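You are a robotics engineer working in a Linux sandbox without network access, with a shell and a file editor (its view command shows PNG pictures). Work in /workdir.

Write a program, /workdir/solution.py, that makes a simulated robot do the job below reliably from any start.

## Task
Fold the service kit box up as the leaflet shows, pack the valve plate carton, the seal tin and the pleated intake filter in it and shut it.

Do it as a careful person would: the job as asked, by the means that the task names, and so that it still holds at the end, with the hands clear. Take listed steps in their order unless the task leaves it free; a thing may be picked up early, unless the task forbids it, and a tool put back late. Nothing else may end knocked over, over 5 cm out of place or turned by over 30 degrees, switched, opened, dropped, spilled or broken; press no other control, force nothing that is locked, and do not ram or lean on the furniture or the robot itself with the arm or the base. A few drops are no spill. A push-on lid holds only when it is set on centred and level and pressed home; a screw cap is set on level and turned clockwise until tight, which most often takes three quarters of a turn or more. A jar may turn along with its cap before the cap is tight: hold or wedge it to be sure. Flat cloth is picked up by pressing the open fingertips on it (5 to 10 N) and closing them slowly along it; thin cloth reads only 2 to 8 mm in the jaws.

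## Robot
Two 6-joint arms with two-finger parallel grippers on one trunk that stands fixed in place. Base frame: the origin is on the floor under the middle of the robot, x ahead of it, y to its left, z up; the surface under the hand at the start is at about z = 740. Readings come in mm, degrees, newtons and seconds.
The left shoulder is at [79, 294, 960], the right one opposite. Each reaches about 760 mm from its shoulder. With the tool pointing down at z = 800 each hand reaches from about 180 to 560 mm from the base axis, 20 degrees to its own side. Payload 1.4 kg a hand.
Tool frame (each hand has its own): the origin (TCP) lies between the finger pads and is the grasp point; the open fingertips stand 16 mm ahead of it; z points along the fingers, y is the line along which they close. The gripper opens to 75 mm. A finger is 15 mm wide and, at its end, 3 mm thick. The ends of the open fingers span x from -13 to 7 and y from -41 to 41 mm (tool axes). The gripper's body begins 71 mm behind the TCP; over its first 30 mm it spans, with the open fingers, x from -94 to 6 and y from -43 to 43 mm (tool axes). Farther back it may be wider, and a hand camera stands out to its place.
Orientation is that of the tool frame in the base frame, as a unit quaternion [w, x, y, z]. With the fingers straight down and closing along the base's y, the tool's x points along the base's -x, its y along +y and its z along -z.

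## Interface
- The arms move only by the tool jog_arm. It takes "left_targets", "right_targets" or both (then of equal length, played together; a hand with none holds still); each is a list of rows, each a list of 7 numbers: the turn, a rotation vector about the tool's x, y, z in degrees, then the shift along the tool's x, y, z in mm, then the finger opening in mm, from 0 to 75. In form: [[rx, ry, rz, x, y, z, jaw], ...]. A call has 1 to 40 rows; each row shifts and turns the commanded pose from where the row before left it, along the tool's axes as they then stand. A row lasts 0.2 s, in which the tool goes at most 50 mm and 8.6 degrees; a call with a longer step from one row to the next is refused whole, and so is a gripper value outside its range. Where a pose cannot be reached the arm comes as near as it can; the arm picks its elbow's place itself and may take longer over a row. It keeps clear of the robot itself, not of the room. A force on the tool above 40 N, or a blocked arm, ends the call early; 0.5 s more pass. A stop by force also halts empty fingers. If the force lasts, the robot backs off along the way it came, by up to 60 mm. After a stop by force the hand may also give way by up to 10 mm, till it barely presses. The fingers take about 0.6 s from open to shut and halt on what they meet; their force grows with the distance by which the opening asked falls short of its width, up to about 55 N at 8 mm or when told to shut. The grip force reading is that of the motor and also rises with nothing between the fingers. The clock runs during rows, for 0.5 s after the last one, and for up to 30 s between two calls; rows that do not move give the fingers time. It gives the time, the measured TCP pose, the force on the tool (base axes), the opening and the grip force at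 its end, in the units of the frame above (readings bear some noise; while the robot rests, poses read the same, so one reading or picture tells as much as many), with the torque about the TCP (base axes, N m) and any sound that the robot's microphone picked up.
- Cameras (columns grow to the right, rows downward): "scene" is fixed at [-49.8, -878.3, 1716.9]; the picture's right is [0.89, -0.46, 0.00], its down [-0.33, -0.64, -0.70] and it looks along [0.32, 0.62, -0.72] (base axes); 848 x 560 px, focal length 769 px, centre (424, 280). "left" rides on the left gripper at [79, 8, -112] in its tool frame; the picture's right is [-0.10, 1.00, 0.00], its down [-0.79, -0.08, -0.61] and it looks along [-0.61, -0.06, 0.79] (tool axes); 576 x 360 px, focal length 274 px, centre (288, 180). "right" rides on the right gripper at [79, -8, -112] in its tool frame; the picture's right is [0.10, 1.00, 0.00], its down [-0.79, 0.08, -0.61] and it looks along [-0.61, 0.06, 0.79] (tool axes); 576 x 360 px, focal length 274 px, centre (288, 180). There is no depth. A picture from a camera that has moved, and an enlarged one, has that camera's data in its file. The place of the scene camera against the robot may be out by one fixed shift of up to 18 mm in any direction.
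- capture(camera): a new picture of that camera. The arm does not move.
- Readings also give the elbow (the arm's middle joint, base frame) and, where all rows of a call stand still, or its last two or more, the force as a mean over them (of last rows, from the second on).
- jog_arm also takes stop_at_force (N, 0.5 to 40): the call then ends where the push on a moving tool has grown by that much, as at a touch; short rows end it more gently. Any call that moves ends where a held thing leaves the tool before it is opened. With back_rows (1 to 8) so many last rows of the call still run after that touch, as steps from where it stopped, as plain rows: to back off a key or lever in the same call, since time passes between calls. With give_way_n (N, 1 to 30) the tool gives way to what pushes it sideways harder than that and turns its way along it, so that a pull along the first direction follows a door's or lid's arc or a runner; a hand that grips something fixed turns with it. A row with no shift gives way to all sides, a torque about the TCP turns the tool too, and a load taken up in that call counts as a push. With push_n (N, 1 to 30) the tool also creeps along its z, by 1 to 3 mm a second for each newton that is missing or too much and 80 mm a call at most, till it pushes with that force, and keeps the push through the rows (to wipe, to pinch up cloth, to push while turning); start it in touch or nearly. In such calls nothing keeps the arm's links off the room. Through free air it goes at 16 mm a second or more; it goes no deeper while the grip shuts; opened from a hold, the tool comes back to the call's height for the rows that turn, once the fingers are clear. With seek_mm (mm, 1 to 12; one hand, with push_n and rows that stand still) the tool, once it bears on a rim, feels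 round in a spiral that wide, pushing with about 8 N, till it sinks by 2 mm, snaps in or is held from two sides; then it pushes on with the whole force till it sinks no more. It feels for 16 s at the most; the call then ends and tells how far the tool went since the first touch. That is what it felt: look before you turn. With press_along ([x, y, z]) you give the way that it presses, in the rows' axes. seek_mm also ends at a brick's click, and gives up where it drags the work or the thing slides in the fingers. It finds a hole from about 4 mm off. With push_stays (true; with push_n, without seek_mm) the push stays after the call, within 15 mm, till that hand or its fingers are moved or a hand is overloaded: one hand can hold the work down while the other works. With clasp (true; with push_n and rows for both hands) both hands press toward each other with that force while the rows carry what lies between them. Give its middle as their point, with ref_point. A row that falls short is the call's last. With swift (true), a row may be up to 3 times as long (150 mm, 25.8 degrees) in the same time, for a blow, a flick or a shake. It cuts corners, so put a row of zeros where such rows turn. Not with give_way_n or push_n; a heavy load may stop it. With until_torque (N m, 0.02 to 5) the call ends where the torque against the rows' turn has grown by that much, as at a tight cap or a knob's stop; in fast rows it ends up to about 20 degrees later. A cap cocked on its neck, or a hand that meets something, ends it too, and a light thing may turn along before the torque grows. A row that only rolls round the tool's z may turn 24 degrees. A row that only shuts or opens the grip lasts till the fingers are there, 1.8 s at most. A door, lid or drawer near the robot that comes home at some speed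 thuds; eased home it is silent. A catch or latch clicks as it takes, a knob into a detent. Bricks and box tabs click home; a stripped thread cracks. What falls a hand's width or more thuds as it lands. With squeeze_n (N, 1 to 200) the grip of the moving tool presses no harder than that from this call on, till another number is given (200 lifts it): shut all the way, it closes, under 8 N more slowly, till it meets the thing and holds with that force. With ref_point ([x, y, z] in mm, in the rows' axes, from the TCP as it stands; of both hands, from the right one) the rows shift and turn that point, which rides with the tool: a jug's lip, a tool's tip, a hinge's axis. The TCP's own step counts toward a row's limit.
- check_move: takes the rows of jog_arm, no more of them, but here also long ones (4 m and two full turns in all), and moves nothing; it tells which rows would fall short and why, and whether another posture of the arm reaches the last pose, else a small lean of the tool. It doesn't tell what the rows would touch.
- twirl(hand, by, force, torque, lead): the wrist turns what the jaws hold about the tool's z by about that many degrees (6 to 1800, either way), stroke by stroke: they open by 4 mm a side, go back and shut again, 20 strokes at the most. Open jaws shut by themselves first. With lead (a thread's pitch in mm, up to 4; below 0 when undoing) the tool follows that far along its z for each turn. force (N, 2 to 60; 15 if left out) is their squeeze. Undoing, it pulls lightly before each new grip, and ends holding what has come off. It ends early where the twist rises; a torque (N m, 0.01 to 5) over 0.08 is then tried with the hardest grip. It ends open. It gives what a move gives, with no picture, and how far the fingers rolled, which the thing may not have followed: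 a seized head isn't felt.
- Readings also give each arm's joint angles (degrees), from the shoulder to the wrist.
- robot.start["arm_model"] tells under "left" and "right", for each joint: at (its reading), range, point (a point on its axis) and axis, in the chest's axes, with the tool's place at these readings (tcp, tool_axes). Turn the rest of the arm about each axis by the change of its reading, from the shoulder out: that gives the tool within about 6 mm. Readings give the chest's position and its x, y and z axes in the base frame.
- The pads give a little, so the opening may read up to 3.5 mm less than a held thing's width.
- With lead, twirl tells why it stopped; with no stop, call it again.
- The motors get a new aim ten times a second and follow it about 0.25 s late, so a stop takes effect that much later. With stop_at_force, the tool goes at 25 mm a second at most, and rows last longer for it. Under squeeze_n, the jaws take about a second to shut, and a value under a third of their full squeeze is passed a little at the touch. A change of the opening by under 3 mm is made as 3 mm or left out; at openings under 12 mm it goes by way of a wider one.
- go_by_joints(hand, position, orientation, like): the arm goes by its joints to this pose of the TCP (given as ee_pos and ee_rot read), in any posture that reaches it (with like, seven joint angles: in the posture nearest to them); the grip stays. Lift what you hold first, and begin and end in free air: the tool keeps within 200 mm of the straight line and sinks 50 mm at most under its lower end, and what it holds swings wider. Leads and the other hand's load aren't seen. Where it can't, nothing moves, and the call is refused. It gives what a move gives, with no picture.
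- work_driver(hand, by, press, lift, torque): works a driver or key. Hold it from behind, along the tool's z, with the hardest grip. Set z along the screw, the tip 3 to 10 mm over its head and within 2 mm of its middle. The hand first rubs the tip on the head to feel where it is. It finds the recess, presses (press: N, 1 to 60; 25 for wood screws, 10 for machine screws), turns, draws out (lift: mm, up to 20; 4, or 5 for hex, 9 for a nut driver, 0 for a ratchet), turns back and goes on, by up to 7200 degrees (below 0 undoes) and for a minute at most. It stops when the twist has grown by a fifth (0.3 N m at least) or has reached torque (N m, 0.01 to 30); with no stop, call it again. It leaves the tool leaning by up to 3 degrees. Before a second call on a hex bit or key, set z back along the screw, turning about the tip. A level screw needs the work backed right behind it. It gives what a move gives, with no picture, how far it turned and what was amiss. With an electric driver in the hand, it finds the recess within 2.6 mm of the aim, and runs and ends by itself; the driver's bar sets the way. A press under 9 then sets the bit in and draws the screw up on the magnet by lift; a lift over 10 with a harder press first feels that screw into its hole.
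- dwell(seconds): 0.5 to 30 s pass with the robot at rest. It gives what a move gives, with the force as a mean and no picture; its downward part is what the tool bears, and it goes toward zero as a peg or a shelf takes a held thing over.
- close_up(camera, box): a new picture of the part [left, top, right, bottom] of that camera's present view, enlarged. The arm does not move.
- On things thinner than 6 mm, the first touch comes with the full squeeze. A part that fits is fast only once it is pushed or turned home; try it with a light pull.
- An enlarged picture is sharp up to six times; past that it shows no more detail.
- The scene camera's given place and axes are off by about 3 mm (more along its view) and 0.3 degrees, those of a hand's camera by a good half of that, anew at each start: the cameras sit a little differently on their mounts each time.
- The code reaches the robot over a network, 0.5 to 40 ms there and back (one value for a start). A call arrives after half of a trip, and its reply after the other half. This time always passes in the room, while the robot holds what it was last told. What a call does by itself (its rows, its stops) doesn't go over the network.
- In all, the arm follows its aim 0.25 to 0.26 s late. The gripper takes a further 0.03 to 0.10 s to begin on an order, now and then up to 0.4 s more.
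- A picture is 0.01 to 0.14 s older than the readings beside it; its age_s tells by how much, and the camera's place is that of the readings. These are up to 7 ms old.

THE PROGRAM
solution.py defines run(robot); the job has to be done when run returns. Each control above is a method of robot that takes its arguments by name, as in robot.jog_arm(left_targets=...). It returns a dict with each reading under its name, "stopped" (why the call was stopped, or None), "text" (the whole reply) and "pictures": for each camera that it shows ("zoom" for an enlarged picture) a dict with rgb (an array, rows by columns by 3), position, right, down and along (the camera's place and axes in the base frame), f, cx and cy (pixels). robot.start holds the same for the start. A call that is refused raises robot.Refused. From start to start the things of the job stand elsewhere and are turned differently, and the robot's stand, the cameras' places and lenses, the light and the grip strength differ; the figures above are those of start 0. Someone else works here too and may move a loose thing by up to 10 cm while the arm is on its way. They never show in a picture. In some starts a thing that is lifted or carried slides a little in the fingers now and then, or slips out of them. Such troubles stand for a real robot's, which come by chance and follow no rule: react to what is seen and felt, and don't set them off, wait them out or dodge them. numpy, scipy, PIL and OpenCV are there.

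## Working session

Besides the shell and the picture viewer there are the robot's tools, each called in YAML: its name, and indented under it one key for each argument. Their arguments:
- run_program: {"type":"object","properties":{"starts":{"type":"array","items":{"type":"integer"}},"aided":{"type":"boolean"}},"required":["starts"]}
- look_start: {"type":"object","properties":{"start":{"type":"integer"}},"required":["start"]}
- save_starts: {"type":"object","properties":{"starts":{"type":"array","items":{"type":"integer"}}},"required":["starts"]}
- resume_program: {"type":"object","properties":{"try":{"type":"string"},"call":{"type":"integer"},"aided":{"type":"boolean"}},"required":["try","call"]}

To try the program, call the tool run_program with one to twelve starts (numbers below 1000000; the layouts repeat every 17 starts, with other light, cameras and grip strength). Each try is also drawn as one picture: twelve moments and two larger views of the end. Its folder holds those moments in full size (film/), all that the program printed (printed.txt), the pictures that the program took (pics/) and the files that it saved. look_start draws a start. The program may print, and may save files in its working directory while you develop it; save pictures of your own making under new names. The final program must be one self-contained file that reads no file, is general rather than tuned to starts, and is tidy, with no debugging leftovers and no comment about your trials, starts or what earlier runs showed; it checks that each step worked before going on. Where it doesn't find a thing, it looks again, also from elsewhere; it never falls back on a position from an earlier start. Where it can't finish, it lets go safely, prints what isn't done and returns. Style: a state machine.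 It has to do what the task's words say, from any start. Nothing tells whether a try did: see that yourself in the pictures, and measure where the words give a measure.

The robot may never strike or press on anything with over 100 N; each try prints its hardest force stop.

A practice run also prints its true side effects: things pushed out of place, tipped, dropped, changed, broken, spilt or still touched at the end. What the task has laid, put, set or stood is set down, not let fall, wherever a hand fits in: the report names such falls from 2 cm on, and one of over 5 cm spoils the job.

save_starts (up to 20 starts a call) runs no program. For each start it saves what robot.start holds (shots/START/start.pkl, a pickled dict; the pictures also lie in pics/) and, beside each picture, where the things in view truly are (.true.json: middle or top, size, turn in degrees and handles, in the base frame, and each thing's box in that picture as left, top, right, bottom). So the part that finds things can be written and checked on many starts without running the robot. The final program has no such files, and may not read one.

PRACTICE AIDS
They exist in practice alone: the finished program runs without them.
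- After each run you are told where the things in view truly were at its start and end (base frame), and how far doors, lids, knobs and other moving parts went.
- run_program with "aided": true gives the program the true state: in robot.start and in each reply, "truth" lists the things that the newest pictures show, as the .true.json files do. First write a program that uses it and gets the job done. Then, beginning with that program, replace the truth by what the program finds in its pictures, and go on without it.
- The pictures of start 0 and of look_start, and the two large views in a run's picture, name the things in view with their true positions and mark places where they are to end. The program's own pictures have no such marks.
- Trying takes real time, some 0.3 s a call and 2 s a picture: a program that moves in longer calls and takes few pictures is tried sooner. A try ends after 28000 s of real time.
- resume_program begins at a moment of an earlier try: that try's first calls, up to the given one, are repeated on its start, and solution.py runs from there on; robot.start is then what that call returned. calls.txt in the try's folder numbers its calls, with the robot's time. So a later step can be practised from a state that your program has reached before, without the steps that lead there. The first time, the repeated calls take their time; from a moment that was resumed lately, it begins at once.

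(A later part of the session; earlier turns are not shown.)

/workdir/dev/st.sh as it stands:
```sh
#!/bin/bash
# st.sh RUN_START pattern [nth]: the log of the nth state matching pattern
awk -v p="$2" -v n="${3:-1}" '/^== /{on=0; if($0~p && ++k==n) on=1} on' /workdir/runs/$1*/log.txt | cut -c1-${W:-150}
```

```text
truly, parts that move: service kit box back wall turns from 90 (shut) to 0 (open) degrees: -0 at the start, -1.5 to 90.6 on the way, 87.6 at the end; service kit box lid turns from 90 (shut) to 0 (open) degrees: 0 at the start, -0.3 to 95.2 on the way, 95.2 at the end; service kit box right front ear turns from 90 (shut) to 0 (open) degrees: -0 at the start, -6.8 to 137.4 on the way, 89.6 at the end; service kit box right lid wing turns from 90 (shut) to 0 (open) degrees: 0 at the start, 0 to 172 on the way, 100.6 at the end; service kit box inner wall turns from 90 (shut) to 0 (open) degrees: 0 at the start, 0 to 106.2 on the way, 97.8 at the end; service kit box right back ear turns from 90 (shut) to 0 (open) degrees: 0 at the start, -6.8 to 154.9 on the way, 89.7 at the end; service kit box wall top turns from 90 (shut) to 0 (open) degrees: -0 at the start, -0 to 111.6 on the way, 81.3 at the end; service kit box front wall turns from 90 (shut) to 0 (open) degrees: -0 at the start, -0 to 90.5 on the way, 89.5 at the end
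end: calls 542 clock 904.0 states 27

start 126: the program ran to its end; ended at 1031 s after 613 calls; force stops 2, the hardest at 40 N; side effects: none; picture: runs/112_start126/film.png
truly, at the start (base frame, mm): service kit box middle [354.0, -6.0, 741.0], turned 158.0 degrees; valve plate carton middle [268.0, -383.0, 749.0], turned -140.0 degrees; service kit box inside top [354.0, -8.0, 743.0], turned 158.0 degrees; seal tin middle [272.0, 253.0, 750.0], turned 45.0 degrees; pleated intake filter middle [493.0, 283.0, 751.0], turned -54.0 degrees; service kit box back wall middle [318.0, -94.0, 741.0], turned to -0.0 degrees (shut 90.0, open 0.0); service kit box lid middle [283.0, -178.0, 741.0], turned to -0.0 degrees (shut 90.0, open 0.0); service kit box right back ear middle [216.0, -52.0, 741.0], turned to 0.0 degrees (shut 90.0, open 0.0); service kit box left back ear middle [420.0, -136.0, 741.0], turned to 0.0 degrees (shut 90.0, open 0.0); service kit box right lid wing middle [189.0, -143.0, 741.0], turned to 0.0 degrees (shut 90.0, open 0.0); service kit box left lid wing middle [374.0, -219.0, 741.0], turned to 0.0 degrees (shut 90.0, open 0.0); service kit box right side middle [252.0, 36.0, 741.0], turned to 0.0 degrees (shut 90.0, open 0.0); service kit box left side middle [456.0, -48.0, 741.0], turned to 0.0 degrees (shut 90.0, open 0.0); service kit box lid flap middle [250.0, -258.0, 741.0], turned to 0.0 degrees (shut 90.0, open 0.0); service kit box right front ear middle [289.0, 126.0, 741.0], turned to -0.0 degrees (shut 90.0, open 0.0); service kit box front wall middle [391.0, 82.0, 741.0], turned to -0.0 degrees (shut 90.0, open 0.0)
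truly, at the end (base frame, mm): service kit box right back ear middle [333.0, -94.0, 766.0], turned to 89.7 degrees (shut 90.0, open 0.0); service kit box back wall middle [392.0, -98.0, 766.0], turned to 87.6 degrees (shut 90.0, open 0.0); service kit box wall top middle [393.0, 43.0, 790.0], turned to 82.3 degrees (shut 90.0, open 0.0); service kit box right lid wing middle [314.0, -30.0, 768.0], turned to 100.3 degrees (shut 90.0, open 0.0); service kit box lid middle [393.0, -33.0, 786.0], turned to 95.2 degrees (shut 90.0, open 0.0); service kit box front wall middle [393.0, 46.0, 766.0], turned to 89.5 degrees (shut 90.0, open 0.0); service kit box right side middle [306.0, -25.0, 766.0], turned to 89.7 degrees (shut 90.0, open 0.0); service kit box inner wall middle [393.0, 39.0, 767.0], turned to 96.9 degrees (shut 90.0, open 0.0); service kit box lid flap middle [393.0, 35.0, 763.0], turned to 84.3 degrees (shut 90.0, open 0.0); service kit box left side middle [479.0, -26.0, 766.0], turned to 89.7 degrees (shut 90.0, open 0.0)
truly, parts that move: service kit box back wall turns from 90 (shut) to 0 (open) degrees: -0 at the start, -1 to 90.6 on the way, 87.6 at the end; service kit box lid turns from 90 (shut) to 0 (open) degrees: -0 at the start, -0.4 to 95.2 on the way, 95.2 at the end; service kit box right back ear turns from 90 (shut) to 0 (open) degrees: 0 at the start, -5.4 to 155.7 on the way, 89.7 at the end; service kit box left back ear turns from 90 (shut) to 0 (open) degrees: 0 at the start, -1.8 to 154.7 on the way, 89.7 at the end; service kit box right lid wing turns from 90 (shut) to 0 (open) degrees: 0 at the start, 0 to 172 on the way, 100.3 at the end; service kit box left lid wing turns from 90 (shut) to 0 (open) degrees: 0 at the start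, 0 to 172 on the way, 99 at the end; service kit box right side turns from 90 (shut) to 0 (open) degrees: 0 at the start, 0 to 137.1 on the way, 89.7 at the end; service kit box left side turns from 90 (shut) to 0 (open) degrees: 0 at the start, 0 to 135.2 on the way, 89.7 at the end
fold wing- right failed: stopped in row 2 (right hand): the arm was blocked (forearm on something outside); the commanded pose is now the measured one
pack carton failed: stopped in row 3 (right hand): the held thing left the tool; the commanded pose is now the measured one
end: calls 613 clock 1031.4 states 30

start 127: the program ran to its end; ended at 1325 s after 763 calls; force stops 0; side effects: none; picture: runs/112_start127/film.png
truly, at the start (base frame, mm): service kit box middle [467.0, -16.0, 741.0], turned 166.0 degrees; valve plate carton middle [529.0, -448.0, 749.0], turned 149.0 degrees; service kit box inside top [466.0, -18.0, 743.0], turned 166.0 degrees; seal tin middle [359.0, 323.0, 750.0], turned -147.0 degrees; pleated intake filter middle [512.0, 214.0, 751.0], turned -92.0 degrees; service kit box right front ear middle [383.0, 105.0, 741.0], turned to -0.0 degrees (shut 90.0, open 0.0); service kit box right back ear middle [337.0, -82.0, 741.0], turned to 0.0 degrees (shut 90.0, open 0.0); service kit box inner wall middle [502.0, 130.0, 741.0], turned to 0.0 degrees (shut 90.0, open 0.0); service kit box wall top middle [496.0, 104.0, 741.0], turned to -0.0 degrees (shut 90.0, open 0.0); service kit box front wall middle [489.0, 77.0, 741.0], turned to -0.0 degrees (shut 90.0, open 0.0); service kit box right lid wing middle [325.0, -176.0, 741.0], turned to 0.0 degrees (shut 90.0, open 0.0); service kit box right side middle [359.0, 10.0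, 741.0], turned to 0.0 degrees (shut 90.0, open 0.0); service kit box back wall middle [444.0, -109.0, 741.0], turned to -0.0 degrees (shut 90.0, open 0.0); service kit box lid middle [422.0, -197.0, 741.0], turned to 0.0 degrees (shut 90.0, open 0.0); service kit box left front ear middle [597.0, 52.0, 741.0], turned to -0.0 degrees (shut 90.0, open 0.0); service kit box lid flap middle [402.0, -280.0, 741.0], turned to 0.0 degrees (shut 90.0, open 0.0)
truly, at the end (base frame, mm): service kit box middle [387.0, -23.0, 741.0], turned -180.0 degrees; valve plate carton middle [354.0, -32.0, 752.0], turned -89.0 degrees; service kit box inside top [387.0, -25.0, 743.0], turned -180.0 degrees; seal tin middle [425.0, -40.0, 753.0], turned 119.0 degrees; pleated intake filter middle [423.0, 9.0, 754.0], turned 166.0 degrees; service kit box lid middle [387.0, -130.0, 839.0], turned to 50.8 degrees (shut 90.0, open 0.0); service kit box right lid wing middle [308.0, -112.0, 842.0], turned to 100.2 degrees (shut 90.0, open 0.0); service kit box lid flap middle [387.0, -113.0, 918.0], turned to 48.0 degrees (shut 90.0, open 0.0); service kit box back wall middle [387.0, -113.0, 757.0], turned to 40.7 degrees (shut 90.0, open 0.0); service kit box left lid wing middle [467.0, -111.0, 842.0], turned to 96.2 degrees (shut 90.0, open 0.0); service kit box right back ear middle [327.0, -92.0, 766.0], turned to 89.8 degrees (shut 90.0, open 0.0); service kit box left back ear middle [447.0, -91.0, 766.0], turned to 89.6 degrees (shut 90.0, open 0.0); service kit box wall top middle [386.0, 45.0, 790.0], turned to 85.0 degrees (shut 90.0, open 0.0); service kit box front wall middle [386.0, 48.0, 766.0], turned to 89.4 degrees (shut 90.0, open 0.0); service kit box inner wall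 middle [386.0, 41.0, 766.0], turned to 94.2 degrees (shut 90.0, open 0.0); service kit box right side middle [300.0, -24.0, 766.0], turned to 88.8 degrees (shut 90.0, open 0.0)
truly, parts that move: service kit box right front ear turns from 90 (shut) to 0 (open) degrees: -0 at the start, -7.2 to 137.5 on the way, 89.9 at the end; service kit box right back ear turns from 90 (shut) to 0 (open) degrees: 0 at the start, -7.2 to 154.8 on the way, 89.8 at the end; service kit box inner wall turns from 90 (shut) to 0 (open) degrees: 0 at the start, 0 to 110.3 on the way, 94.2 at the end; service kit box wall top turns from 90 (shut) to 0 (open) degrees: -0 at the start, -0 to 109.5 on the way, 85 at the end; service kit box front wall turns from 90 (shut) to 0 (open) degrees: -0 at the start, -0 to 90.6 on the way, 89.4 at the end; service kit box right lid wing turns from 90 (shut) to 0 (open) degrees: 0 at the start, 0 to 172 on the way, 100.2 at the end; service kit box right side turns from 90 (shut) to 0 (open) degrees: 0 at the start, 0 to 138 on the way, 88.8 at the end; service kit box back wall turns from 90 (shut) to 0 (open) degrees: -0 at the start, -1 to 90.5 on the way, 40.7 at the end
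pack tin failed: stopped in row 3 (left hand): the held thing left the tool; the commanded pose is now the measured one
shut failed: the flap has caught on the double wall
Not done: no success with shut - the box is not shut
end: calls 763 clock 1324.6 states 36

start 128: the program ran to its end; ended at 955 s after 555 calls; force stops 2, the hardest at 40 N; side effects: none; picture: runs/112_start128/film.png
truly, at the start (base frame, mm): service kit box middle [318.0, -4.0, 741.0], turned 164.0 degrees; valve plate carton middle [433.0, -431.0, 749.0], turned -84.0 degrees; service kit box inside top [317.0, -6.0, 743.0], turned 164.0 degrees; seal tin middle [223.0, 225.0, 750.0], turned 145.0 degrees; pleated intake filter middle [423.0, 210.0, 751.0], turned -81.0 degrees; service kit box back wall middle [292.0, -96.0, 741.0], turned to -0.0 degrees (shut 90.0, open 0.0); service kit box left back ear middle [398.0, -126.0, 741.0], turned to 0.0 degrees (shut 90.0, open 0.0); service kit box lid middle [267.0, -183.0, 741.0], turned to 0.0 degrees (shut 90.0, open 0.0); service kit box left lid wing middle [362.0, -213.0, 741.0], turned to 0.0 degrees (shut 90.0, open 0.0); service kit box left side middle [424.0, -34.0, 741.0], turned to 0.0 degrees (shut 90.0, open 0.0); service kit box front wall middle [344.0, 88.0, 741.0], turned to -0.0 degrees (shut 90.0, open 0.0); service kit box wall top middle [352.0, 114.0, 741.0], turned to -0.0 degrees (shut 90.0, open 0.0); service kit box right back ear middle [186.0, -65.0, 741.0], turned to 0.0 degrees (shut 90.0, open 0.0); service kit box inner wall middle [359.0, 140.0, 741.0], turned to 0.0 degrees (shut 90.0, open 0.0); service kit box right front ear middle [239.0, 120.0, 741.0], turned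 to -0.0 degrees (shut 90.0, open 0.0); service kit box right lid wing middle [170.0, -158.0, 741.0], turned to 0.0 degrees (shut 90.0, open 0.0)
truly, at the end (base frame, mm): service kit box back wall middle [378.0, -98.0, 766.0], turned to 88.1 degrees (shut 90.0, open 0.0); service kit box wall top middle [391.0, 42.0, 790.0], turned to 89.7 degrees (shut 90.0, open 0.0); service kit box lid middle [384.0, -33.0, 786.0], turned to 94.5 degrees (shut 90.0, open 0.0); service kit box right lid wing middle [306.0, -24.0, 769.0], turned to 100.3 degrees (shut 90.0, open 0.0); service kit box front wall middle [391.0, 45.0, 766.0], turned to 89.4 degrees (shut 90.0, open 0.0); service kit box right side middle [298.0, -19.0, 766.0], turned to 89.6 degrees (shut 90.0, open 0.0); service kit box inner wall middle [390.0, 38.0, 766.0], turned to 89.7 degrees (shut 90.0, open 0.0); service kit box lid flap middle [390.0, 34.0, 764.0], turned to 85.0 degrees (shut 90.0, open 0.0); service kit box left side middle [471.0, -34.0, 766.0], turned to 89.6 degrees (shut 90.0, open 0.0)
truly, parts that move: service kit box back wall turns from 90 (shut) to 0 (open) degrees: -0 at the start, -1.7 to 90.6 on the way, 88.1 at the end; service kit box left back ear turns from 90 (shut) to 0 (open) degrees: 0 at the start, -4.7 to 154.7 on the way, 89.4 at the end; service kit box lid turns from 90 (shut) to 0 (open) degrees: 0 at the start, -0.5 to 94.5 on the way, 94.5 at the end; service kit box left lid wing turns from 90 (shut) to 0 (open) degrees: 0 at the start, 0 to 168.6 on the way, 96.9 at the end; service kit box left side turns from 90 (shut) to 0 (open) degrees: 0 at the start, 0 to 136.8 on the way, 89.6 at the end; service kit box front wall turns from 90 (shut) to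 0 (open) degrees: -0 at the start, -0 to 90.6 on the way, 89.4 at the end; service kit box wall top turns from 90 (shut) to 0 (open) degrees: -0 at the start, -0 to 112.1 on the way, 89.7 at the end; service kit box right back ear turns from 90 (shut) to 0 (open) degrees: 0 at the start, -9.1 to 154.9 on the way, 89.4 at the end
end: calls 555 clock 955.4 states 28

start 129: the program ran to its end; ended at 953 s after 548 calls; force stops 0; side effects: none; picture: runs/112_start129/film.png
truly, at the start (base frame, mm): service kit box middle [280.0, -128.0, 741.0], turned -179.0 degrees; valve plate carton middle [223.0, -487.0, 749.0], turned 178.0 degrees; service kit box inside top [281.0, -129.0, 743.0], turned -179.0 degrees; seal tin middle [355.0, 180.0, 750.0], turned 101.0 degrees; pleated intake filter middle [445.0, 178.0, 751.0], turned -106.0 degrees; service kit box inner wall middle [279.0, 23.0, 741.0], turned to 0.0 degrees (shut 90.0, open 0.0); service kit box back wall middle [282.0, -223.0, 741.0], turned to -0.0 degrees (shut 90.0, open 0.0); service kit box wall top middle [279.0, -4.0, 741.0], turned to -0.0 degrees (shut 90.0, open 0.0); service kit box left back ear middle [392.0, -221.0, 741.0], turned to 0.0 degrees (shut 90.0, open 0.0); service kit box front wall middle [279.0, -32.0, 741.0], turned to -0.0 degrees (shut 90.0, open 0.0); service kit box lid middle [283.0, -314.0, 741.0], turned to -0.0 degrees (shut 90.0, open 0.0); service kit box left lid wing middle [383.0, -315.0, 741.0], turned to 0.0 degrees (shut 90.0, open 0.0); service kit box left side middle [391.0, -126.0, 741.0], turned to 0.0 degrees (shut 90.0, open 0.0); service kit box right front ear middle [169.0, -31.0, 741.0], turned to -0.0 degrees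 (shut 90.0, open 0.0); service kit box left front ear middle [390.0, -29.0, 741.0], turned to -0.0 degrees (shut 90.0, open 0.0); service kit box right back ear middle [171.0, -224.0, 741.0], turned to 0.0 degrees (shut 90.0, open 0.0)
truly, at the end (base frame, mm): service kit box middle [398.0, -37.0, 741.0], turned 175.0 degrees; service kit box back wall middle [392.0, -108.0, 766.0], turned to 89.2 degrees (shut 90.0, open 0.0); service kit box lid middle [398.0, -42.0, 790.0], turned to 90.7 degrees (shut 90.0, open 0.0); service kit box right lid wing middle [319.0, -33.0, 772.0], turned to 100.4 degrees (shut 90.0, open 0.0); service kit box right side middle [312.0, -30.0, 766.0], turned to 89.1 degrees (shut 90.0, open 0.0); service kit box wall top middle [404.0, 32.0, 790.0], turned to 82.9 degrees (shut 90.0, open 0.0); service kit box front wall middle [404.0, 35.0, 766.0], turned to 89.4 degrees (shut 90.0, open 0.0); service kit box inner wall middle [403.0, 28.0, 767.0], turned to 96.2 degrees (shut 90.0, open 0.0); service kit box lid flap middle [403.0, 24.0, 770.0], turned to 89.3 degrees (shut 90.0, open 0.0); service kit box left side middle [485.0, -44.0, 766.0], turned to 89.1 degrees (shut 90.0, open 0.0)
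truly, parts that move: service kit box inner wall turns from 90 (shut) to 0 (open) degrees: 0 at the start, 0 to 107.5 on the way, 96.2 at the end; service kit box back wall turns from 90 (shut) to 0 (open) degrees: -0 at the start, -1.8 to 90.5 on the way, 89.2 at the end; service kit box wall top turns from 90 (shut) to 0 (open) degrees: -0 at the start, -0 to 110.2 on the way, 82.9 at the end; service kit box left back ear turns from 90 (shut) to 0 (open) degrees: 0 at the start, -2.8 to 154.9 on the way, 89.5 at the end; service kit box front wall turns from 90 (shut) to 0 (open) degrees: -0 at the start, -0.1 to 90.6 on the way, 89.4 at the end; service kit box lid turns from 90 (shut) to 0 (open) degrees: -0 at the start, -0.3 to 90.7 on the way, 90.7 at the end; service kit box left lid wing turns from 90 (shut) to 0 (open) degrees: 0 at the start, 0 to 169 on the way, 97.7 at the end; service kit box left side turns from 90 (shut) to 0 (open) degrees: 0 at the start, 0 to 135.9 on the way, 89.1 at the end
end: calls 548 clock 953.0 states 28
```

```bash
cd /workdir; grep "^==\|TROUBLE\|TEXT" runs/112_start123/log.txt | cut -c1-150; W=190 dev/st.sh 112_start123 curl; W=190 dev/st.sh 112_start123 hook; W=190 dev/st.sh 112_start123 roll 1
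```

```text
== 0 t=0 survey
== 6 t=4 pry side+ left
== 25 t=37 fold side+ left
== 65 t=106 drag side+ right
== 74 t=127 pry side- right
== 94 t=156 fold side- right
== 128 t=216 turn_ear back -1
== 144 t=254 turn_ear back 1
== 152 t=276 turn_ear front -1
== 168 t=316 turn_ear front 1
== 176 t=337 rock
== 191 t=364 curl
== 206 t=389 hook
== 225 t=430 roll
  TEXT 248 stopped in row 2 (left hand): the held thing left the tool
  TEXT 250 stopped in row 3 (left hand): the held thing left the tool
TROUBLE 255 the double wall does not shut
== 266 t=492 roll
  TEXT 291 stopped in row 2 (left hand): the held thing left the tool
TROUBLE 299 the double wall does not shut
== 310 t=554 fold side- right
== 343 t=602 drag side- right
== 352 t=619 fold side+ right
== 386 t=663 roll
  TEXT 406 stopped in row 2 (left hand): the held thing left the tool
TROUBLE 414 the double wall does not shut
== 425 t=721 roll
TROUBLE 453 the double wall does not shut
== 462 t=776 fold side- right
== 497 t=825 fold side+ right
== 531 t=875 roll
  TEXT 560 stopped in row 2 (left hand): the held thing left the tool
TROUBLE 566 the double wall does not shut
== 577 t=941 roll
TROUBLE 603 the double wall does not shut
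== 612 t=992 fold side+ right
== 643 t=1038 roll
  TEXT 669 stopped in row 5 (left hand): the held thing left the tool
TROUBLE 674 the double wall does not shut
== 685 t=1097 roll
== 191 t=364 curl
 192 curl:1665 l[-5,-208,42] e[5,-6,-3] g0 |
  look 193 l 167/0 box5,8,1
 194 curl:1668 l[-11,-166,10] e[-1,-2,0] g0 |
 195 hold:1090 r[23,-102,78] e[4,-3,3] g0 |
  look 196 r 70/0 box4,8,1
 197 hold:1091 r[21,-99,24] e[2,0,-0] g0 |
 199 hold:1093 r[18,-102,4] e[-1,-3,1] f[0,-1,-6] g0 | front=6 top=7 inner=6 box=350,-28,747,176
 200 hold:1094 r[19,-101,2] e[-1,-2,-1] f[0,-3,-16]F18 g0 |
 201 curl:1671 l[-10,-134,39] e[0,0,6] f[0,5,1] g0 | top=56 inner=13
 202 curl:1673 l[-10,-115,42] e[0,7,5] f[0,7,-2] g0 | top=85
 203 curl:1673 l[-12,-101,39] e[-2,11,4] f[0,7,-3] g0 | top=107 inner=11
 204 curl:1673 l[-12,-99,38] e[-2,7,6] f[0,6,-4] g0 |
 205 curl:1674 wait | top=110
 206 curl:1676 l[-16,-165,28] e[-6,2,3] g0 | top=62 inner=1
== 206 t=389 hook
 207 park:1058 r[46,363,171] e[-2,1,1] g75 | front=13 box=350,-28,741,176
 208 hook:1693 l[5,-121,19] e[2,0,1] g44 |
 209 hold:1090 r[-1,149,74] e[-1,-1,-1] g0 |
  look 210 r 149/0 box4,7,1 front=15(13) top=57(62)
 211 hold:1091 r[1,150,23] e[1,0,-1] g0 |
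 212 hold:1093 r[1,150,4] e[1,0,1] f[0,-1,-6] g0 |
 213 hold:1094 r[1,150,3] e[1,0,0] f[0,-2,-20]F23 g0 |
 214 hook:1693 l[4,-122,18] e[1,-1,-0] g44 |
  look 215 l 228/3 box4,7,2
 216 hook:1696 l[3,-120,20] e[0,0,0] g44 |
 217 hook:1697 grip l[2,-119,20] e[-1,1,-0] g2 |
 218 hook:1698 grip l[2,-119,20] e[-1,1,-0] g2 |
 219 hook:1700 l[4,-124,9] e[1,-4,-1] f[0,-8,-1] g2 | front=0 top=80 inner=8
 220 hook:1701 r[3,154,2] e[3,4,-1] f[0,7,-23]F28 g0 |
 221 hook:1703 l[5,-124,12] e[2,-4,2] f[0,-19,-2]F12 g2 | top=96 inner=40
 222 hook:1704 wait | top=82 inner=55
 223 hook:1706 l[1,-122,17] e[-2,0,3] g2 | front=7 top=58 inner=27
 224 hook:1707 grip l[1,-121,17] e[-2,1,3] g44 |
 225 hook:1708 l[1,-122,17] e[-2,0,3] g44 |
== 225 t=430 roll
 226 park:1058 r[47,361,172] e[-2,0,2] g75 |
 227 roll:1728 l[7,-175,71] e[-1,-3,-0] g75 |
 228 hold:1090 r[24,15,76] e[-1,1,1] g0 |
  look 229 r 134/0 box4,7,1 front=8(7) top=55(58) inner=27(27)
 230 hold:1091 r[25,14,24] e[0,0,0] g0 |
 231 hold:1093 r[25,14,4] e[0,0,1] f[0,-1,-6] g0 |
 232 hold:1094 r[24,16,2] e[-1,2,-1] f[0,-3,-20]F24 g0 |
 233 roll:1728 l[5,-172,72] e[-3,-1,0] g75 |
  look 234 l 234/0 box4,7,2
 235 roll:1730 l[10,-139,5] e[2,0,1] g75 |
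 237 roll:1733 l[6,-116,8] e[-2,0,-0] f[0,0,2] g75 |
 238 roll:1734 l[6,-112,18] e[-2,-1,1] f[0,2,4] g75 | front=20
 239 roll:1736 l[6,-108,26] e[-2,-5,-0] f[0,2,4] g75 | front=30
 240 roll:1736 l[7,-97,32] e[-1,-2,1] f[0,3,4] g75 | front=45
 241 roll:1736 l[8,-84,38] e[0,2,4] f[1,4,3] g75 | front=64 side+=79 side-=79 fe+=83 fe-=83
 242 roll:1737 l[8,-75,41] e[0,5,6] f[1,5,2] g75 | front=79 top=55 fe+=91 fe-=92
 243 roll:1737 l[8,-75,41] e[0,5,6] f[0,5,1] g75 |
 244 roll:1737 l[8,-74,41] e[0,5,6] f[0,6,-0] g75 |
 245 roll:1739 l[9,-34,72] e[1,5,2] f[0,6,-1] g61 | top=52 fe+=86 fe-=87
 246 roll:1740 l[9,-35,58] e[1,3,2] f[0,3,-4] g54 | front=73 inner=44 side-=81 fe+=90 fe-=90
 247 roll:1742 l[12,-49,22] e[4,-11,-18] f[0,0,-6] g50 | front=50 top=67 inner=36 side+=82 fe+=80 fe-=80
  TEXT 248 stopped in row 2 (left hand): the held thing left the tool
 249 roll:1745 l[15,-64,7] e[7,-20,-20] f[0,0,-8] g32 | front=52 top=55 inner=26
  TEXT 250 stopped in row 3 (left hand): the held thing left the tool
 251 roll:1746 l[15,-82,6] e[7,-21,-1] f[0,0,-9] g29 | top=52
 252 pinch:1756 l[14,-83,9] e[6,-20,-0] g29 | front=54
 253 pinch:1757 grip l[12,-70,27] e[4,-7,18] g2 | front=88 top=-4 inner=11 side+=78 side-=78 fe+=89 fe-=89
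 254 pinch:1758 grip l[12,-69,27] e[4,-6,18] g2 |
 255 pinch:1759 l[11,-70,27] e[3,-1,19] g2 lag[-1,1,1,-5,-1,-1] |
TROUBLE 255 the double wall does not shut
 256 withdraw:1288 l[6,-73,23] e[-2,-4,15] g22 | front=72 top=16 inner=21 fe+=85 fe-=85
 257 park:1058 l[78,-400,171] e[-3,-2,1] g75 | front=37 fe+=79 fe-=79
 259 park:1058 r[48,361,175] e[-1,-1,5] g75 |
 261 survey:1117 l[112,-243,250] e[2,4,0] g75 r[89,214,254] e[-1,1,4] g75 |
 264 survey:1117 l[4,-250,248] e[0,1,-2] g75 r[-15,207,246] e[0,-2,-4] g75 |
  look 266 l 260/11 box6,1,2 front=22(37) top=53(16) inner=34(20)
  look 266 r 248/41 box5,4,1 front=24(37) top=50(16) inner=30(20)
  look 266 l 152/15 box6,5,1 front=28(37) top=44(16) inner=30(20)
  look 266 r 142/14 box6,5,1 front=27(37) top=44(16) inner=28(20)
```

```bash
cd /workdir && for r in 112_start120 112_start122 112_start125 112_start129 102_start40; do echo $r; W=170 dev/st.sh $r roll 1 | sed -n '/roll:173[67]\|roll:172[0-9].*f\[/,$p' | head -n 14; done; W=170 dev/st.sh 112_start123 roll 2 | tail -n 32 | head -n 24
```

```text
112_start120
 288 roll:1736 l[9,-108,26] e[0,-5,0] f[0,2,3] g75 | front=31
 289 roll:1736 l[8,-99,32] e[0,-4,0] f[0,4,3] g75 | front=45
 290 roll:1736 l[8,-83,38] e[0,2,4] f[0,5,2] g75 | front=67 side+=79 side-=78 fe+=84 fe-=83
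 291 roll:1737 l[8,-75,41] e[0,4,6] f[0,5,2] g75 | front=80 top=54 fe+=90 fe-=94
 292 roll:1737 l[8,-75,41] e[0,5,6] f[0,6,0] g75 |
 293 roll:1737 l[8,-74,41] e[0,6,6] f[-1,6,-2] g75 | front=82 fe+=93 fe-=96
 294 roll:1739 l[10,-32,73] e[2,7,3] f[0,6,-1] g58 | top=51
 295 roll:1740 l[9,-30,60] e[1,8,4] f[0,3,-4] g49 | front=90 inner=35 side+=82 side-=81 fe+=100 fe-=104
 296 roll:1742 l[9,-38,29] e[1,0,-11] f[0,0,-6] g41 | front=87 top=87 inner=47 side+=89 side-=89 fe+=89 fe-=89
 297 roll:1745 l[9,-40,12] e[1,4,-15] f[0,0,-8] g34 | top=89 inner=59
 298 roll:1746 l[10,-58,5] e[2,3,-2] f[0,0,-9] g27 | top=96
 299 pinch:1756 l[9,-58,5] e[1,5,-4] g27 |
 300 pinch:1757 grip l[9,-59,6] e[1,4,-3] g24 | top=94 inner=66
 301 pinch:1758 grip l[9,-66,6] e[1,-3,-3] g9 | front=90 top=76 inner=104
112_start122
 256 roll:1736 l[7,-108,25] e[-1,-4,-0] f[0,2,4] g75 | front=30
 257 roll:1736 l[7,-100,33] e[-1,-5,1] f[0,3,4] g75 | front=43
 258 roll:1736 l[7,-86,38] e[-1,0,4] f[0,5,3] g75 | front=63 side+=80 side-=78 fe+=83 fe-=82
 259 roll:1737 l[7,-75,42] e[-1,5,7] f[0,6,1] g75 | front=80 top=56 fe+=91 fe-=94
 260 roll:1737 l[7,-73,42] e[-1,6,7] f[0,6,-0] g75 | front=83 fe+=94 fe-=97
 261 roll:1737 l[7,-72,42] e[-1,7,7] f[0,7,-2] g75 | top=54 fe+=96 fe-=99
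 262 roll:1739 l[8,-31,75] e[0,8,5] f[0,7,-1] g57 | front=86 top=52 inner=21
 263 roll:1740 l[8,-29,61] e[0,9,5] f[0,4,-4] g48 | front=92 inner=27 side+=82 side-=82 fe+=102 fe-=105
 264 roll:1742 l[8,-37,32] e[0,1,-8] f[0,0,-6] g42 | front=87 top=91 inner=38 side+=89 side-=89 fe+=89 fe-=89
 265 roll:1745 l[8,-40,17] e[0,4,-10] f[0,0,-8] g33 | top=97 inner=50
 266 roll:1746 l[7,-58,4] e[-1,3,-3] f[0,0,-9] g28 | inner=60
 267 pinch:1756 l[6,-60,7] e[-2,3,-2] g27 | top=89 inner=69
 268 pinch:1757 grip l[6,-62,7] e[-2,1,-2] g19 | top=81 inner=86
 269 pinch:1758 grip l[6,-67,7] e[-2,-4,-2] g9 | front=90 top=75 inner=106
112_start125
 245 roll:1736 l[7,-108,26] e[-1,-5,-0] f[0,2,4] g75 | front=29
 246 roll:1736 l[8,-98,33] e[0,-4,1] f[0,4,3] g75 | front=45
 247 roll:1736 l[8,-83,39] e[0,3,4] f[0,5,2] g75 | front=67 side+=79 side-=78 fe+=84 fe-=83
 248 roll:1737 l[8,-75,40] e[0,4,5] f[0,6,1] g75 | front=78 top=57 fe+=89 fe-=92
 249 roll:1737 l[8,-75,41] e[0,5,5] f[0,6,-0] g75 | fe-=94
 250 roll:1737 l[8,-74,41] e[0,6,6] f[0,7,-2] g75 | front=82 fe+=93 fe-=96
 251 roll:1739 l[8,-31,75] e[0,8,5] f[0,7,-1] g55 | front=87 top=52 fe+=97 fe-=100
 252 roll:1740 l[8,-29,61] e[0,9,5] f[0,4,-4] g49 | front=90 inner=27 side+=82 side-=81 fe+=101 fe-=104
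 253 roll:1742 l[8,-38,32] e[0,0,-8] f[0,0,-6] g42 | front=87 top=90 inner=37 side+=89 side-=89 fe+=89 fe-=89
 254 roll:1745 l[8,-40,17] e[0,4,-10] f[0,0,-8] g34 | top=97 inner=49
 255 roll:1746 l[8,-57,3] e[0,4,-4] f[0,0,-9] g28 | inner=59
  TEXT 256 stopped in row 2 (left hand): the held thing left the tool
 257 pinch:1756 l[7,-60,6] e[-1,3,-3] g26 | inner=63
 258 pinch:1757 grip l[7,-60,6] e[-1,3,-3] g24 | top=93 inner=68
112_start129
 268 roll:1736 l[6,-109,26] e[-2,-5,0] f[0,2,3] g75 | front=30
 269 roll:1736 l[7,-101,32] e[-1,-6,0] f[0,4,3] g75 | front=42
 270 roll:1736 l[7,-84,38] e[-1,2,4] f[0,5,2] g75 | front=65 side+=78 side-=78 fe+=83 fe-=83
 271 roll:1737 l[8,-74,41] e[0,5,6] f[0,6,1] g75 | front=81 top=52 fe+=94 fe-=94
 272 roll:1737 l[8,-73,41] e[0,7,6] f[0,7,-1] g75 | fe+=96 fe-=96
 273 roll:1737 l[7,-72,41] e[-1,7,6] f[0,7,-2] g75 | front=85 fe+=98 fe-=99
 274 roll:1739 l[9,-31,75] e[1,8,5] f[0,7,-1] g55 | front=88 top=49
 275 roll:1740 l[9,-30,60] e[1,8,4] f[0,4,-4] g48 | front=91 inner=36 side+=82 side-=81 fe+=101 fe-=102
 276 roll:1742 l[9,-39,31] e[1,-1,-9] f[0,0,-6] g41 | front=87 top=83 inner=50 side+=88 side-=88 fe+=89 fe-=89
 277 roll:1745 l[10,-43,14] e[2,1,-13] f[0,0,-8] g35 | top=89 inner=62
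 278 roll:1746 l[9,-58,3] e[1,3,-4] f[0,0,-9] g28 | top=95
 279 pinch:1756 l[8,-59,5] e[0,4,-4] g28 |
 280 pinch:1757 grip l[8,-60,6] e[0,3,-3] g24 | inner=67
 281 pinch:1758 grip l[9,-66,6] e[1,-3,-3] g9 | front=90 top=73 inner=108
102_start40
 253 roll:1720 l[6,-28,76] e[-2,10,20] f[0,2,-4] g49 | fe+=103
 254 roll:1722 l[6,-33,61] e[-2,5,21] f[0,0,-6] g42 | front=85 top=52 inner=33 fe+=94 fe-=96
 255 roll:1722 l[6,-40,57] e[-2,-2,17] f[0,0,-9] g42 | front=77 top=59 inner=37 side+=83 fe+=87 fe-=87
 256 roll:1722 l[6,-42,56] e[-2,-4,16] f[0,0,-12]F22 g42 | front=74 top=63 side-=84
 257 roll:1722 l[6,-44,54] e[-2,-6,14] f[0,0,-15]F25 g42 |
 258 roll:1722 l[6,-44,54] e[-2,-6,14] f[0,0,-18]F27 g42 |
 259 roll:1725 l[6,-50,48] e[-2,-6,21] f[0,0,-8] g35 | front=72 top=71 inner=43 side+=89 side-=89
 260 roll:1726 l[7,-68,44] e[-1,-7,37] f[0,0,-9] g29 | top=68 inner=51
TROUBLE 260 the inner wall does not go down
 261 withdraw:1270 l[10,-60,4] e[2,1,-3] g49 | front=88 top=89 inner=59 fe+=90 fe-=90
 262 park:1040 l[97,-407,172] e[1,0,2] g75 | front=51 top=62 inner=31 side+=83 side-=81 fe+=81 fe-=80
 263 park:1040 r[45,348,168] e[0,-3,-2] g75 |
 264 survey:1099 l[123,-255,250] e[3,-1,0] g75 r[89,202,249] e[-1,-2,-1] g75 |
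 267 survey:1099 l[18,-262,249] e[2,-1,-1] g75 r[-15,195,248] e[0,-2,-2] g75 |
 274 hold:1091 r[23,15,26] e[-2,1,2] g0 |
 277 hold:1093 r[27,17,-0] e[2,3,-3] f[0,-1,-6] g0 |
 278 hold:1094 r[26,18,-2] e[1,4,-5] f[0,-3,-20]F22 g0 |
 279 roll:1728 l[1,-169,71] e[-1,0,-1] g75 |
  look 280 l 220/0 box2,7,1 top=25(16)
 281 roll:1730 l[7,-132,23] e[-1,-2,2] g75 |
 284 roll:1733 l[3,-103,28] e[-5,3,4] f[0,1,2] g75 | front=42
 285 roll:1734 l[3,-90,36] e[-5,8,6] f[0,3,2] g75 | front=60
 286 roll:1736 l[4,-86,37] e[-4,3,3] f[0,2,2] g75 | front=67 fe+=83 fe-=83
 287 roll:1737 l[5,-79,38] e[-3,1,3] f[1,2,2] g75 | front=77 fe+=86 fe-=86
 288 roll:1737 l[5,-78,39] e[-3,2,4] f[1,3,1] g75 |
 289 roll:1737 l[5,-77,39] e[-3,3,4] f[1,4,-1] g75 | front=80
 290 roll:1739 l[5,-35,74] e[-3,4,4] f[0,4,-1] g58 | front=83
  TEXT 291 stopped in row 2 (left hand): the held thing left the tool
 292 roll:1740 l[10,-44,45] e[2,-6,-11] f[0,1,-4] g48 | front=58 top=28 inner=28 side+=76 side-=76 fe+=79 fe-=79
 293 roll:1742 l[12,-52,24] e[4,-14,-16] f[0,0,-6] g41 | front=56
 294 roll:1745 l[12,-61,13] e[4,-17,-14] f[0,0,-8] g35 | front=59 top=33
 295 roll:1746 l[12,-87,8] e[4,-26,1] f[0,0,-9]F14 g29 | front=51 top=40 inner=32
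 296 pinch:1756 l[11,-87,10] e[3,-24,1] g29 lag[0,-1,0,-4,-4,1] |
 297 pinch:1757 grip l[10,-84,18] e[2,-21,9] g17 | front=64 top=26 inner=27
 298 pinch:1758 grip l[10,-71,26] e[2,-8,17] g3 | front=88 top=-5 inner=12 fe+=89 fe-=89
 299 pinch:1759 l[8,-73,26] e[0,-4,18] g3 lag[-1,1,1,-4,-1,-0] |
TROUBLE 299 the double wall does not shut
 300 withdraw:1288 l[7,-75,22] e[-1,-6,14] g23 | front=72 top=13 inner=21 fe+=84 fe-=84
```

```bash
cd /workdir && grep "^==\|TROUBLE\|TEXT" runs/112_start127/log.txt | tail -n 18 | cut -c1-150; W=200 dev/st.sh 112_start127 shut 1;  W=200 dev/st.sh 112_start127 shut 2; echo; W=200 dev/st.sh 112_start125 shut 1
```

```text
== 424 t=714 fold flap right
== 444 t=745 tip
== 461 t=780 pack carton items [('carton', '526,-447,-30'), ('tin', '347,321,0'), ('filter', '510,240,180')]
== 481 t=813 pack tin items [('tin', '347,321,0'), ('filter', '510,240,180')]
  TEXT 490 stopped in row 3 (left hand): the held thing left the tool
TROUBLE 490 stopped in row 3 (left hand): the held thing left the tool; the commanded pose is now the measured one
== 499 t=843 pack tin items [('tin', '364,338,0'), ('filter', '505,243,0')]
== 520 t=878 pack filter items [('filter', '505,243,0')]
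== 542 t=914 shut
TROUBLE 564 the flap has caught on the double wall
== 574 t=970 shut
== 602 t=1024 shut
== 631 t=1077 shut
== 663 t=1134 shut
== 693 t=1190 shut
== 723 t=1245 shut
== 750 t=1297 drag side+ right
== 761 t=1318 shut
== 542 t=914 shut
 543 raise_back:1845 l[0,-87,85] e[0,0,0] g0 |
  look 544 l 116/1 box-10,2,1 top=90(82) inner=90(97)
 545 raise_back:1846 l[1,-65,66] e[1,1,0] g0 |
 547 raise_back:1848 l[-1,-68,52] e[-1,-2,-1] f[0,0,-6] g0 |
 548 raise_back:1849 l[1,-67,49] e[1,-1,-4] f[0,3,-18]F19 g0 |
 549 raise_back:1851 r[0,289,111] e[0,-1,1] g58 |
  look 550 r 196/0 box-10,2,1 inner=90(97)
 551 raise_back:1852 r[0,290,21] e[0,0,1] g58 |
 552 raise_back:1855 r[2,69,38] e[2,-1,-0] f[0,-6,-1] g58 | back=90 lid=44
 553 raise_back:1856 r[2,70,32] e[2,-1,-5] f[0,-3,-4] g58 | lid=62
 554 raise_back:1858 l[-1,-127,102] e[-1,-1,-1] g0 |
 555 tuck:1873 l[10,-81,135] e[2,0,0] g45 |
 556 tuck:1874 l[7,-79,104] e[-1,2,2] g45 |
 559 tuck:1877 l[7,-57,93] e[-1,-4,1] f[0,3,0] g45 r[2,70,31] e[2,-1,-6] f[0,-5,-4] g58 | lid=65 flap=81
 560 tuck:1880 l[7,-55,91] e[-1,-2,0] f[0,4,-1] g45 | flap=85
 561 tuck:1880 l[7,-55,91] e[-1,-2,0] f[0,4,-1] g45 |
 562 tuck:1882 l[7,-55,71] e[-1,0,11] f[0,4,-2] g45 r[2,72,32] e[2,1,-5] f[0,-5,-4] g58 | back=86 lid=77 flap=91
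 563 tuck:1892 l[8,-151,164] e[0,-1,-1] g45 | inner=96 box=412,-17,741,178 carton=377,-23,752,0 tin=448,-47,753,0 filter=448,13,754,0
 564 tuck:1893 r[-2,200,59] e[-2,0,-1] g58 | back=50 lid=43 flap=51
TROUBLE 564 the flap has caught on the double wall
 565 withdraw:1288 l[9,-151,165] e[1,-1,-0] g65 |
 566 park:1058 l[131,-397,172] e[2,2,2] g75 |
 567 withdraw:1288 r[-1,199,60] e[-1,-1,0] g75 |
 568 park:1058 r[97,360,174] e[-3,-1,4] g75 |
 569 survey:1117 l[157,-247,252] e[-1,0,2] g75 r[139,212,249] e[-1,0,-1] g75 |
 572 survey:1117 l[51,-249,249] e[-2,2,-1] g75 r[36,207,247] e[0,-1,-3] g75 |
  look 574 l 273/4 box-8,3,0 top=90(84) back=49(50) lid=44(43) flap=51(51)
  look 574 r 258/0 box-8,3,1 top=90(84)
  look 574 l 166/1 box-7,4,1 top=90(84)
  look 574 r 158/10 box-8,3,0 top=90(84)
== 574 t=970 shut
 575 park:1058 r[102,368,173] e[-2,-1,3] g75 |
 576 raise_back:1845 l[1,-89,85] e[1,-2,-0] g0 |
  look 577 l 127/13 box-9,1,0 top=90(84)
 578 raise_back:1846 l[-1,-68,67] e[-1,-2,1] g0 |
 580 raise_back:1848 l[-1,-68,52] e[-1,-2,-1] f[0,0,-6] g0 |
 581 raise_back:1849 l[0,-67,49] e[0,-1,-4] f[0,3,-18]F21 g0 |
 582 raise_back:1851 r[1,290,111] e[1,0,1] g58 |
  look 583 r 95/13 box-9,2,0 top=90(84)
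 584 raise_back:1852 r[0,291,21] e[0,1,1] g58 |
 585 raise_back:1855 r[4,70,37] e[4,0,-1] f[0,-6,-1] g58 | back=90 lid=47
 586 raise_back:1856 r[2,70,31] e[2,-1,-6] f[0,-3,-4] g58 | lid=63
 587 raise_back:1858 l[0,-127,98] e[0,-1,-5] g0 |
 588 tuck:1873 l[10,-80,136] e[2,1,1] g45 |
 589 tuck:1874 l[7,-78,103] e[-1,2,2] g45 |
 591 tuck:1877 l[7,-58,91] e[-1,-5,-0] f[0,3,0] g46 r[2,70,31] e[2,-1,-6] f[0,-5,-4] g58 | lid=67 flap=77
 592 tuck:1880 l[7,-57,91] e[-1,-4,-0] f[0,4,-0] g46 | flap=80
 593 tuck:1880 l[7,-57,91] e[-1,-4,-0] f[0,4,-1] g46 |
 594 tuck:1882 l[7,-56,71] e[-1,-1,11] f[0,4,-2] g46 r[2,72,33] e[2,1,-4] f[0,-5,-4] g58 | back=86 lid=78 flap=91
 595 tuck:1886 l[4,-63,69] e[-4,16,7] f[0,0,-2] g46 r[2,72,33] e[2,1,-4] f[0,-2,-4] g58 |
 596 tuck:1888 l[7,-60,71] e[-1,15,20] f[0,0,-8] g45 |
 597 tuck:1889 r[1,131,63] e[1,0,-4] g58 |
 598 tuck:1890 l[7,-89,138] e[-1,1,-2] g45 |
 599 park:1058 r[101,368,171] e[-1,1,1] g75 |
 600 shut:1834 wait |
 601 shut:1837 l[107,-143,203] e[1,-1,3] g75 |
  look 602 l 283/0 box-9,5,1 back=85(86) lid=78(77) flap=88(89) wing+=92(100)

== 511 t=846 shut
 512 raise_back:1845 l[1,-87,86] e[1,0,1] g0 |
  look 513 l 109/1 box-6,6,0 top=89(81) inner=90(98)
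 514 raise_back:1846 l[1,-66,68] e[1,0,2] g0 |
 517 raise_back:1848 l[0,-69,51] e[0,-3,-2] f[0,0,-6] g0 |
 518 raise_back:1849 l[1,-68,48] e[1,-2,-5] f[0,3,-18]F19 g0 |
 519 raise_back:1851 r[0,291,110] e[0,1,0] g58 |
  look 520 r 195/1 box-6,6,0 inner=90(98)
 521 raise_back:1852 r[2,289,19] e[2,-1,-1] g58 |
 522 raise_back:1855 r[0,69,42] e[0,-1,4] f[0,-6,-1] g58 | back=91 lid=39
 523 raise_back:1856 r[0,71,37] e[0,0,0] f[0,-3,-4] g58 | lid=54 be-=91
 524 raise_back:1858 l[-3,-127,104] e[-3,-1,1] g0 |
 525 tuck:1873 l[10,-80,139] e[2,0,4] g45 |
 526 tuck:1874 l[7,-79,106] e[-1,1,6] g45 | lid=60
 530 tuck:1877 l[7,-53,92] e[-1,0,1] f[0,3,0] g46 r[0,71,35] e[0,0,-2] f[0,-5,-4] g58 | flap=94
 531 tuck:1880 l[7,-52,92] e[-1,1,1] f[0,4,-0] g46 |
 532 tuck:1882 l[7,-51,64] e[-1,4,4] f[0,4,-2] g46 r[0,72,32] e[0,1,-5] f[0,-5,-4] g58 | back=86 lid=80 flap=103 be-=89
 533 tuck:1886 l[6,-70,60] e[-2,9,-2] f[0,0,-2] g45 r[1,73,31] e[1,2,-6] f[0,-2,-4] g58 | lid=84 flap=93
 534 tuck:1888 l[8,-73,45] e[0,2,-6] f[0,0,-8] g45 | back=88 lid=94 flap=85
 535 tuck:1889 r[-2,132,66] e[-2,1,-1] g58 |
 536 tuck:1890 l[5,-87,140] e[-3,3,-0] g45 |
 537 park:1058 r[87,365,172] e[0,1,2] g75 |
 538 shut:1834 wait |
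 539 shut:1837 l[101,-145,203] e[1,1,3] g75 |
  look 540 l 258/1 box-4,7,0 inner=90(98) back=87(88) lid=91(95) flap=88(84) wing+=92(101) wing-=92(99)
```

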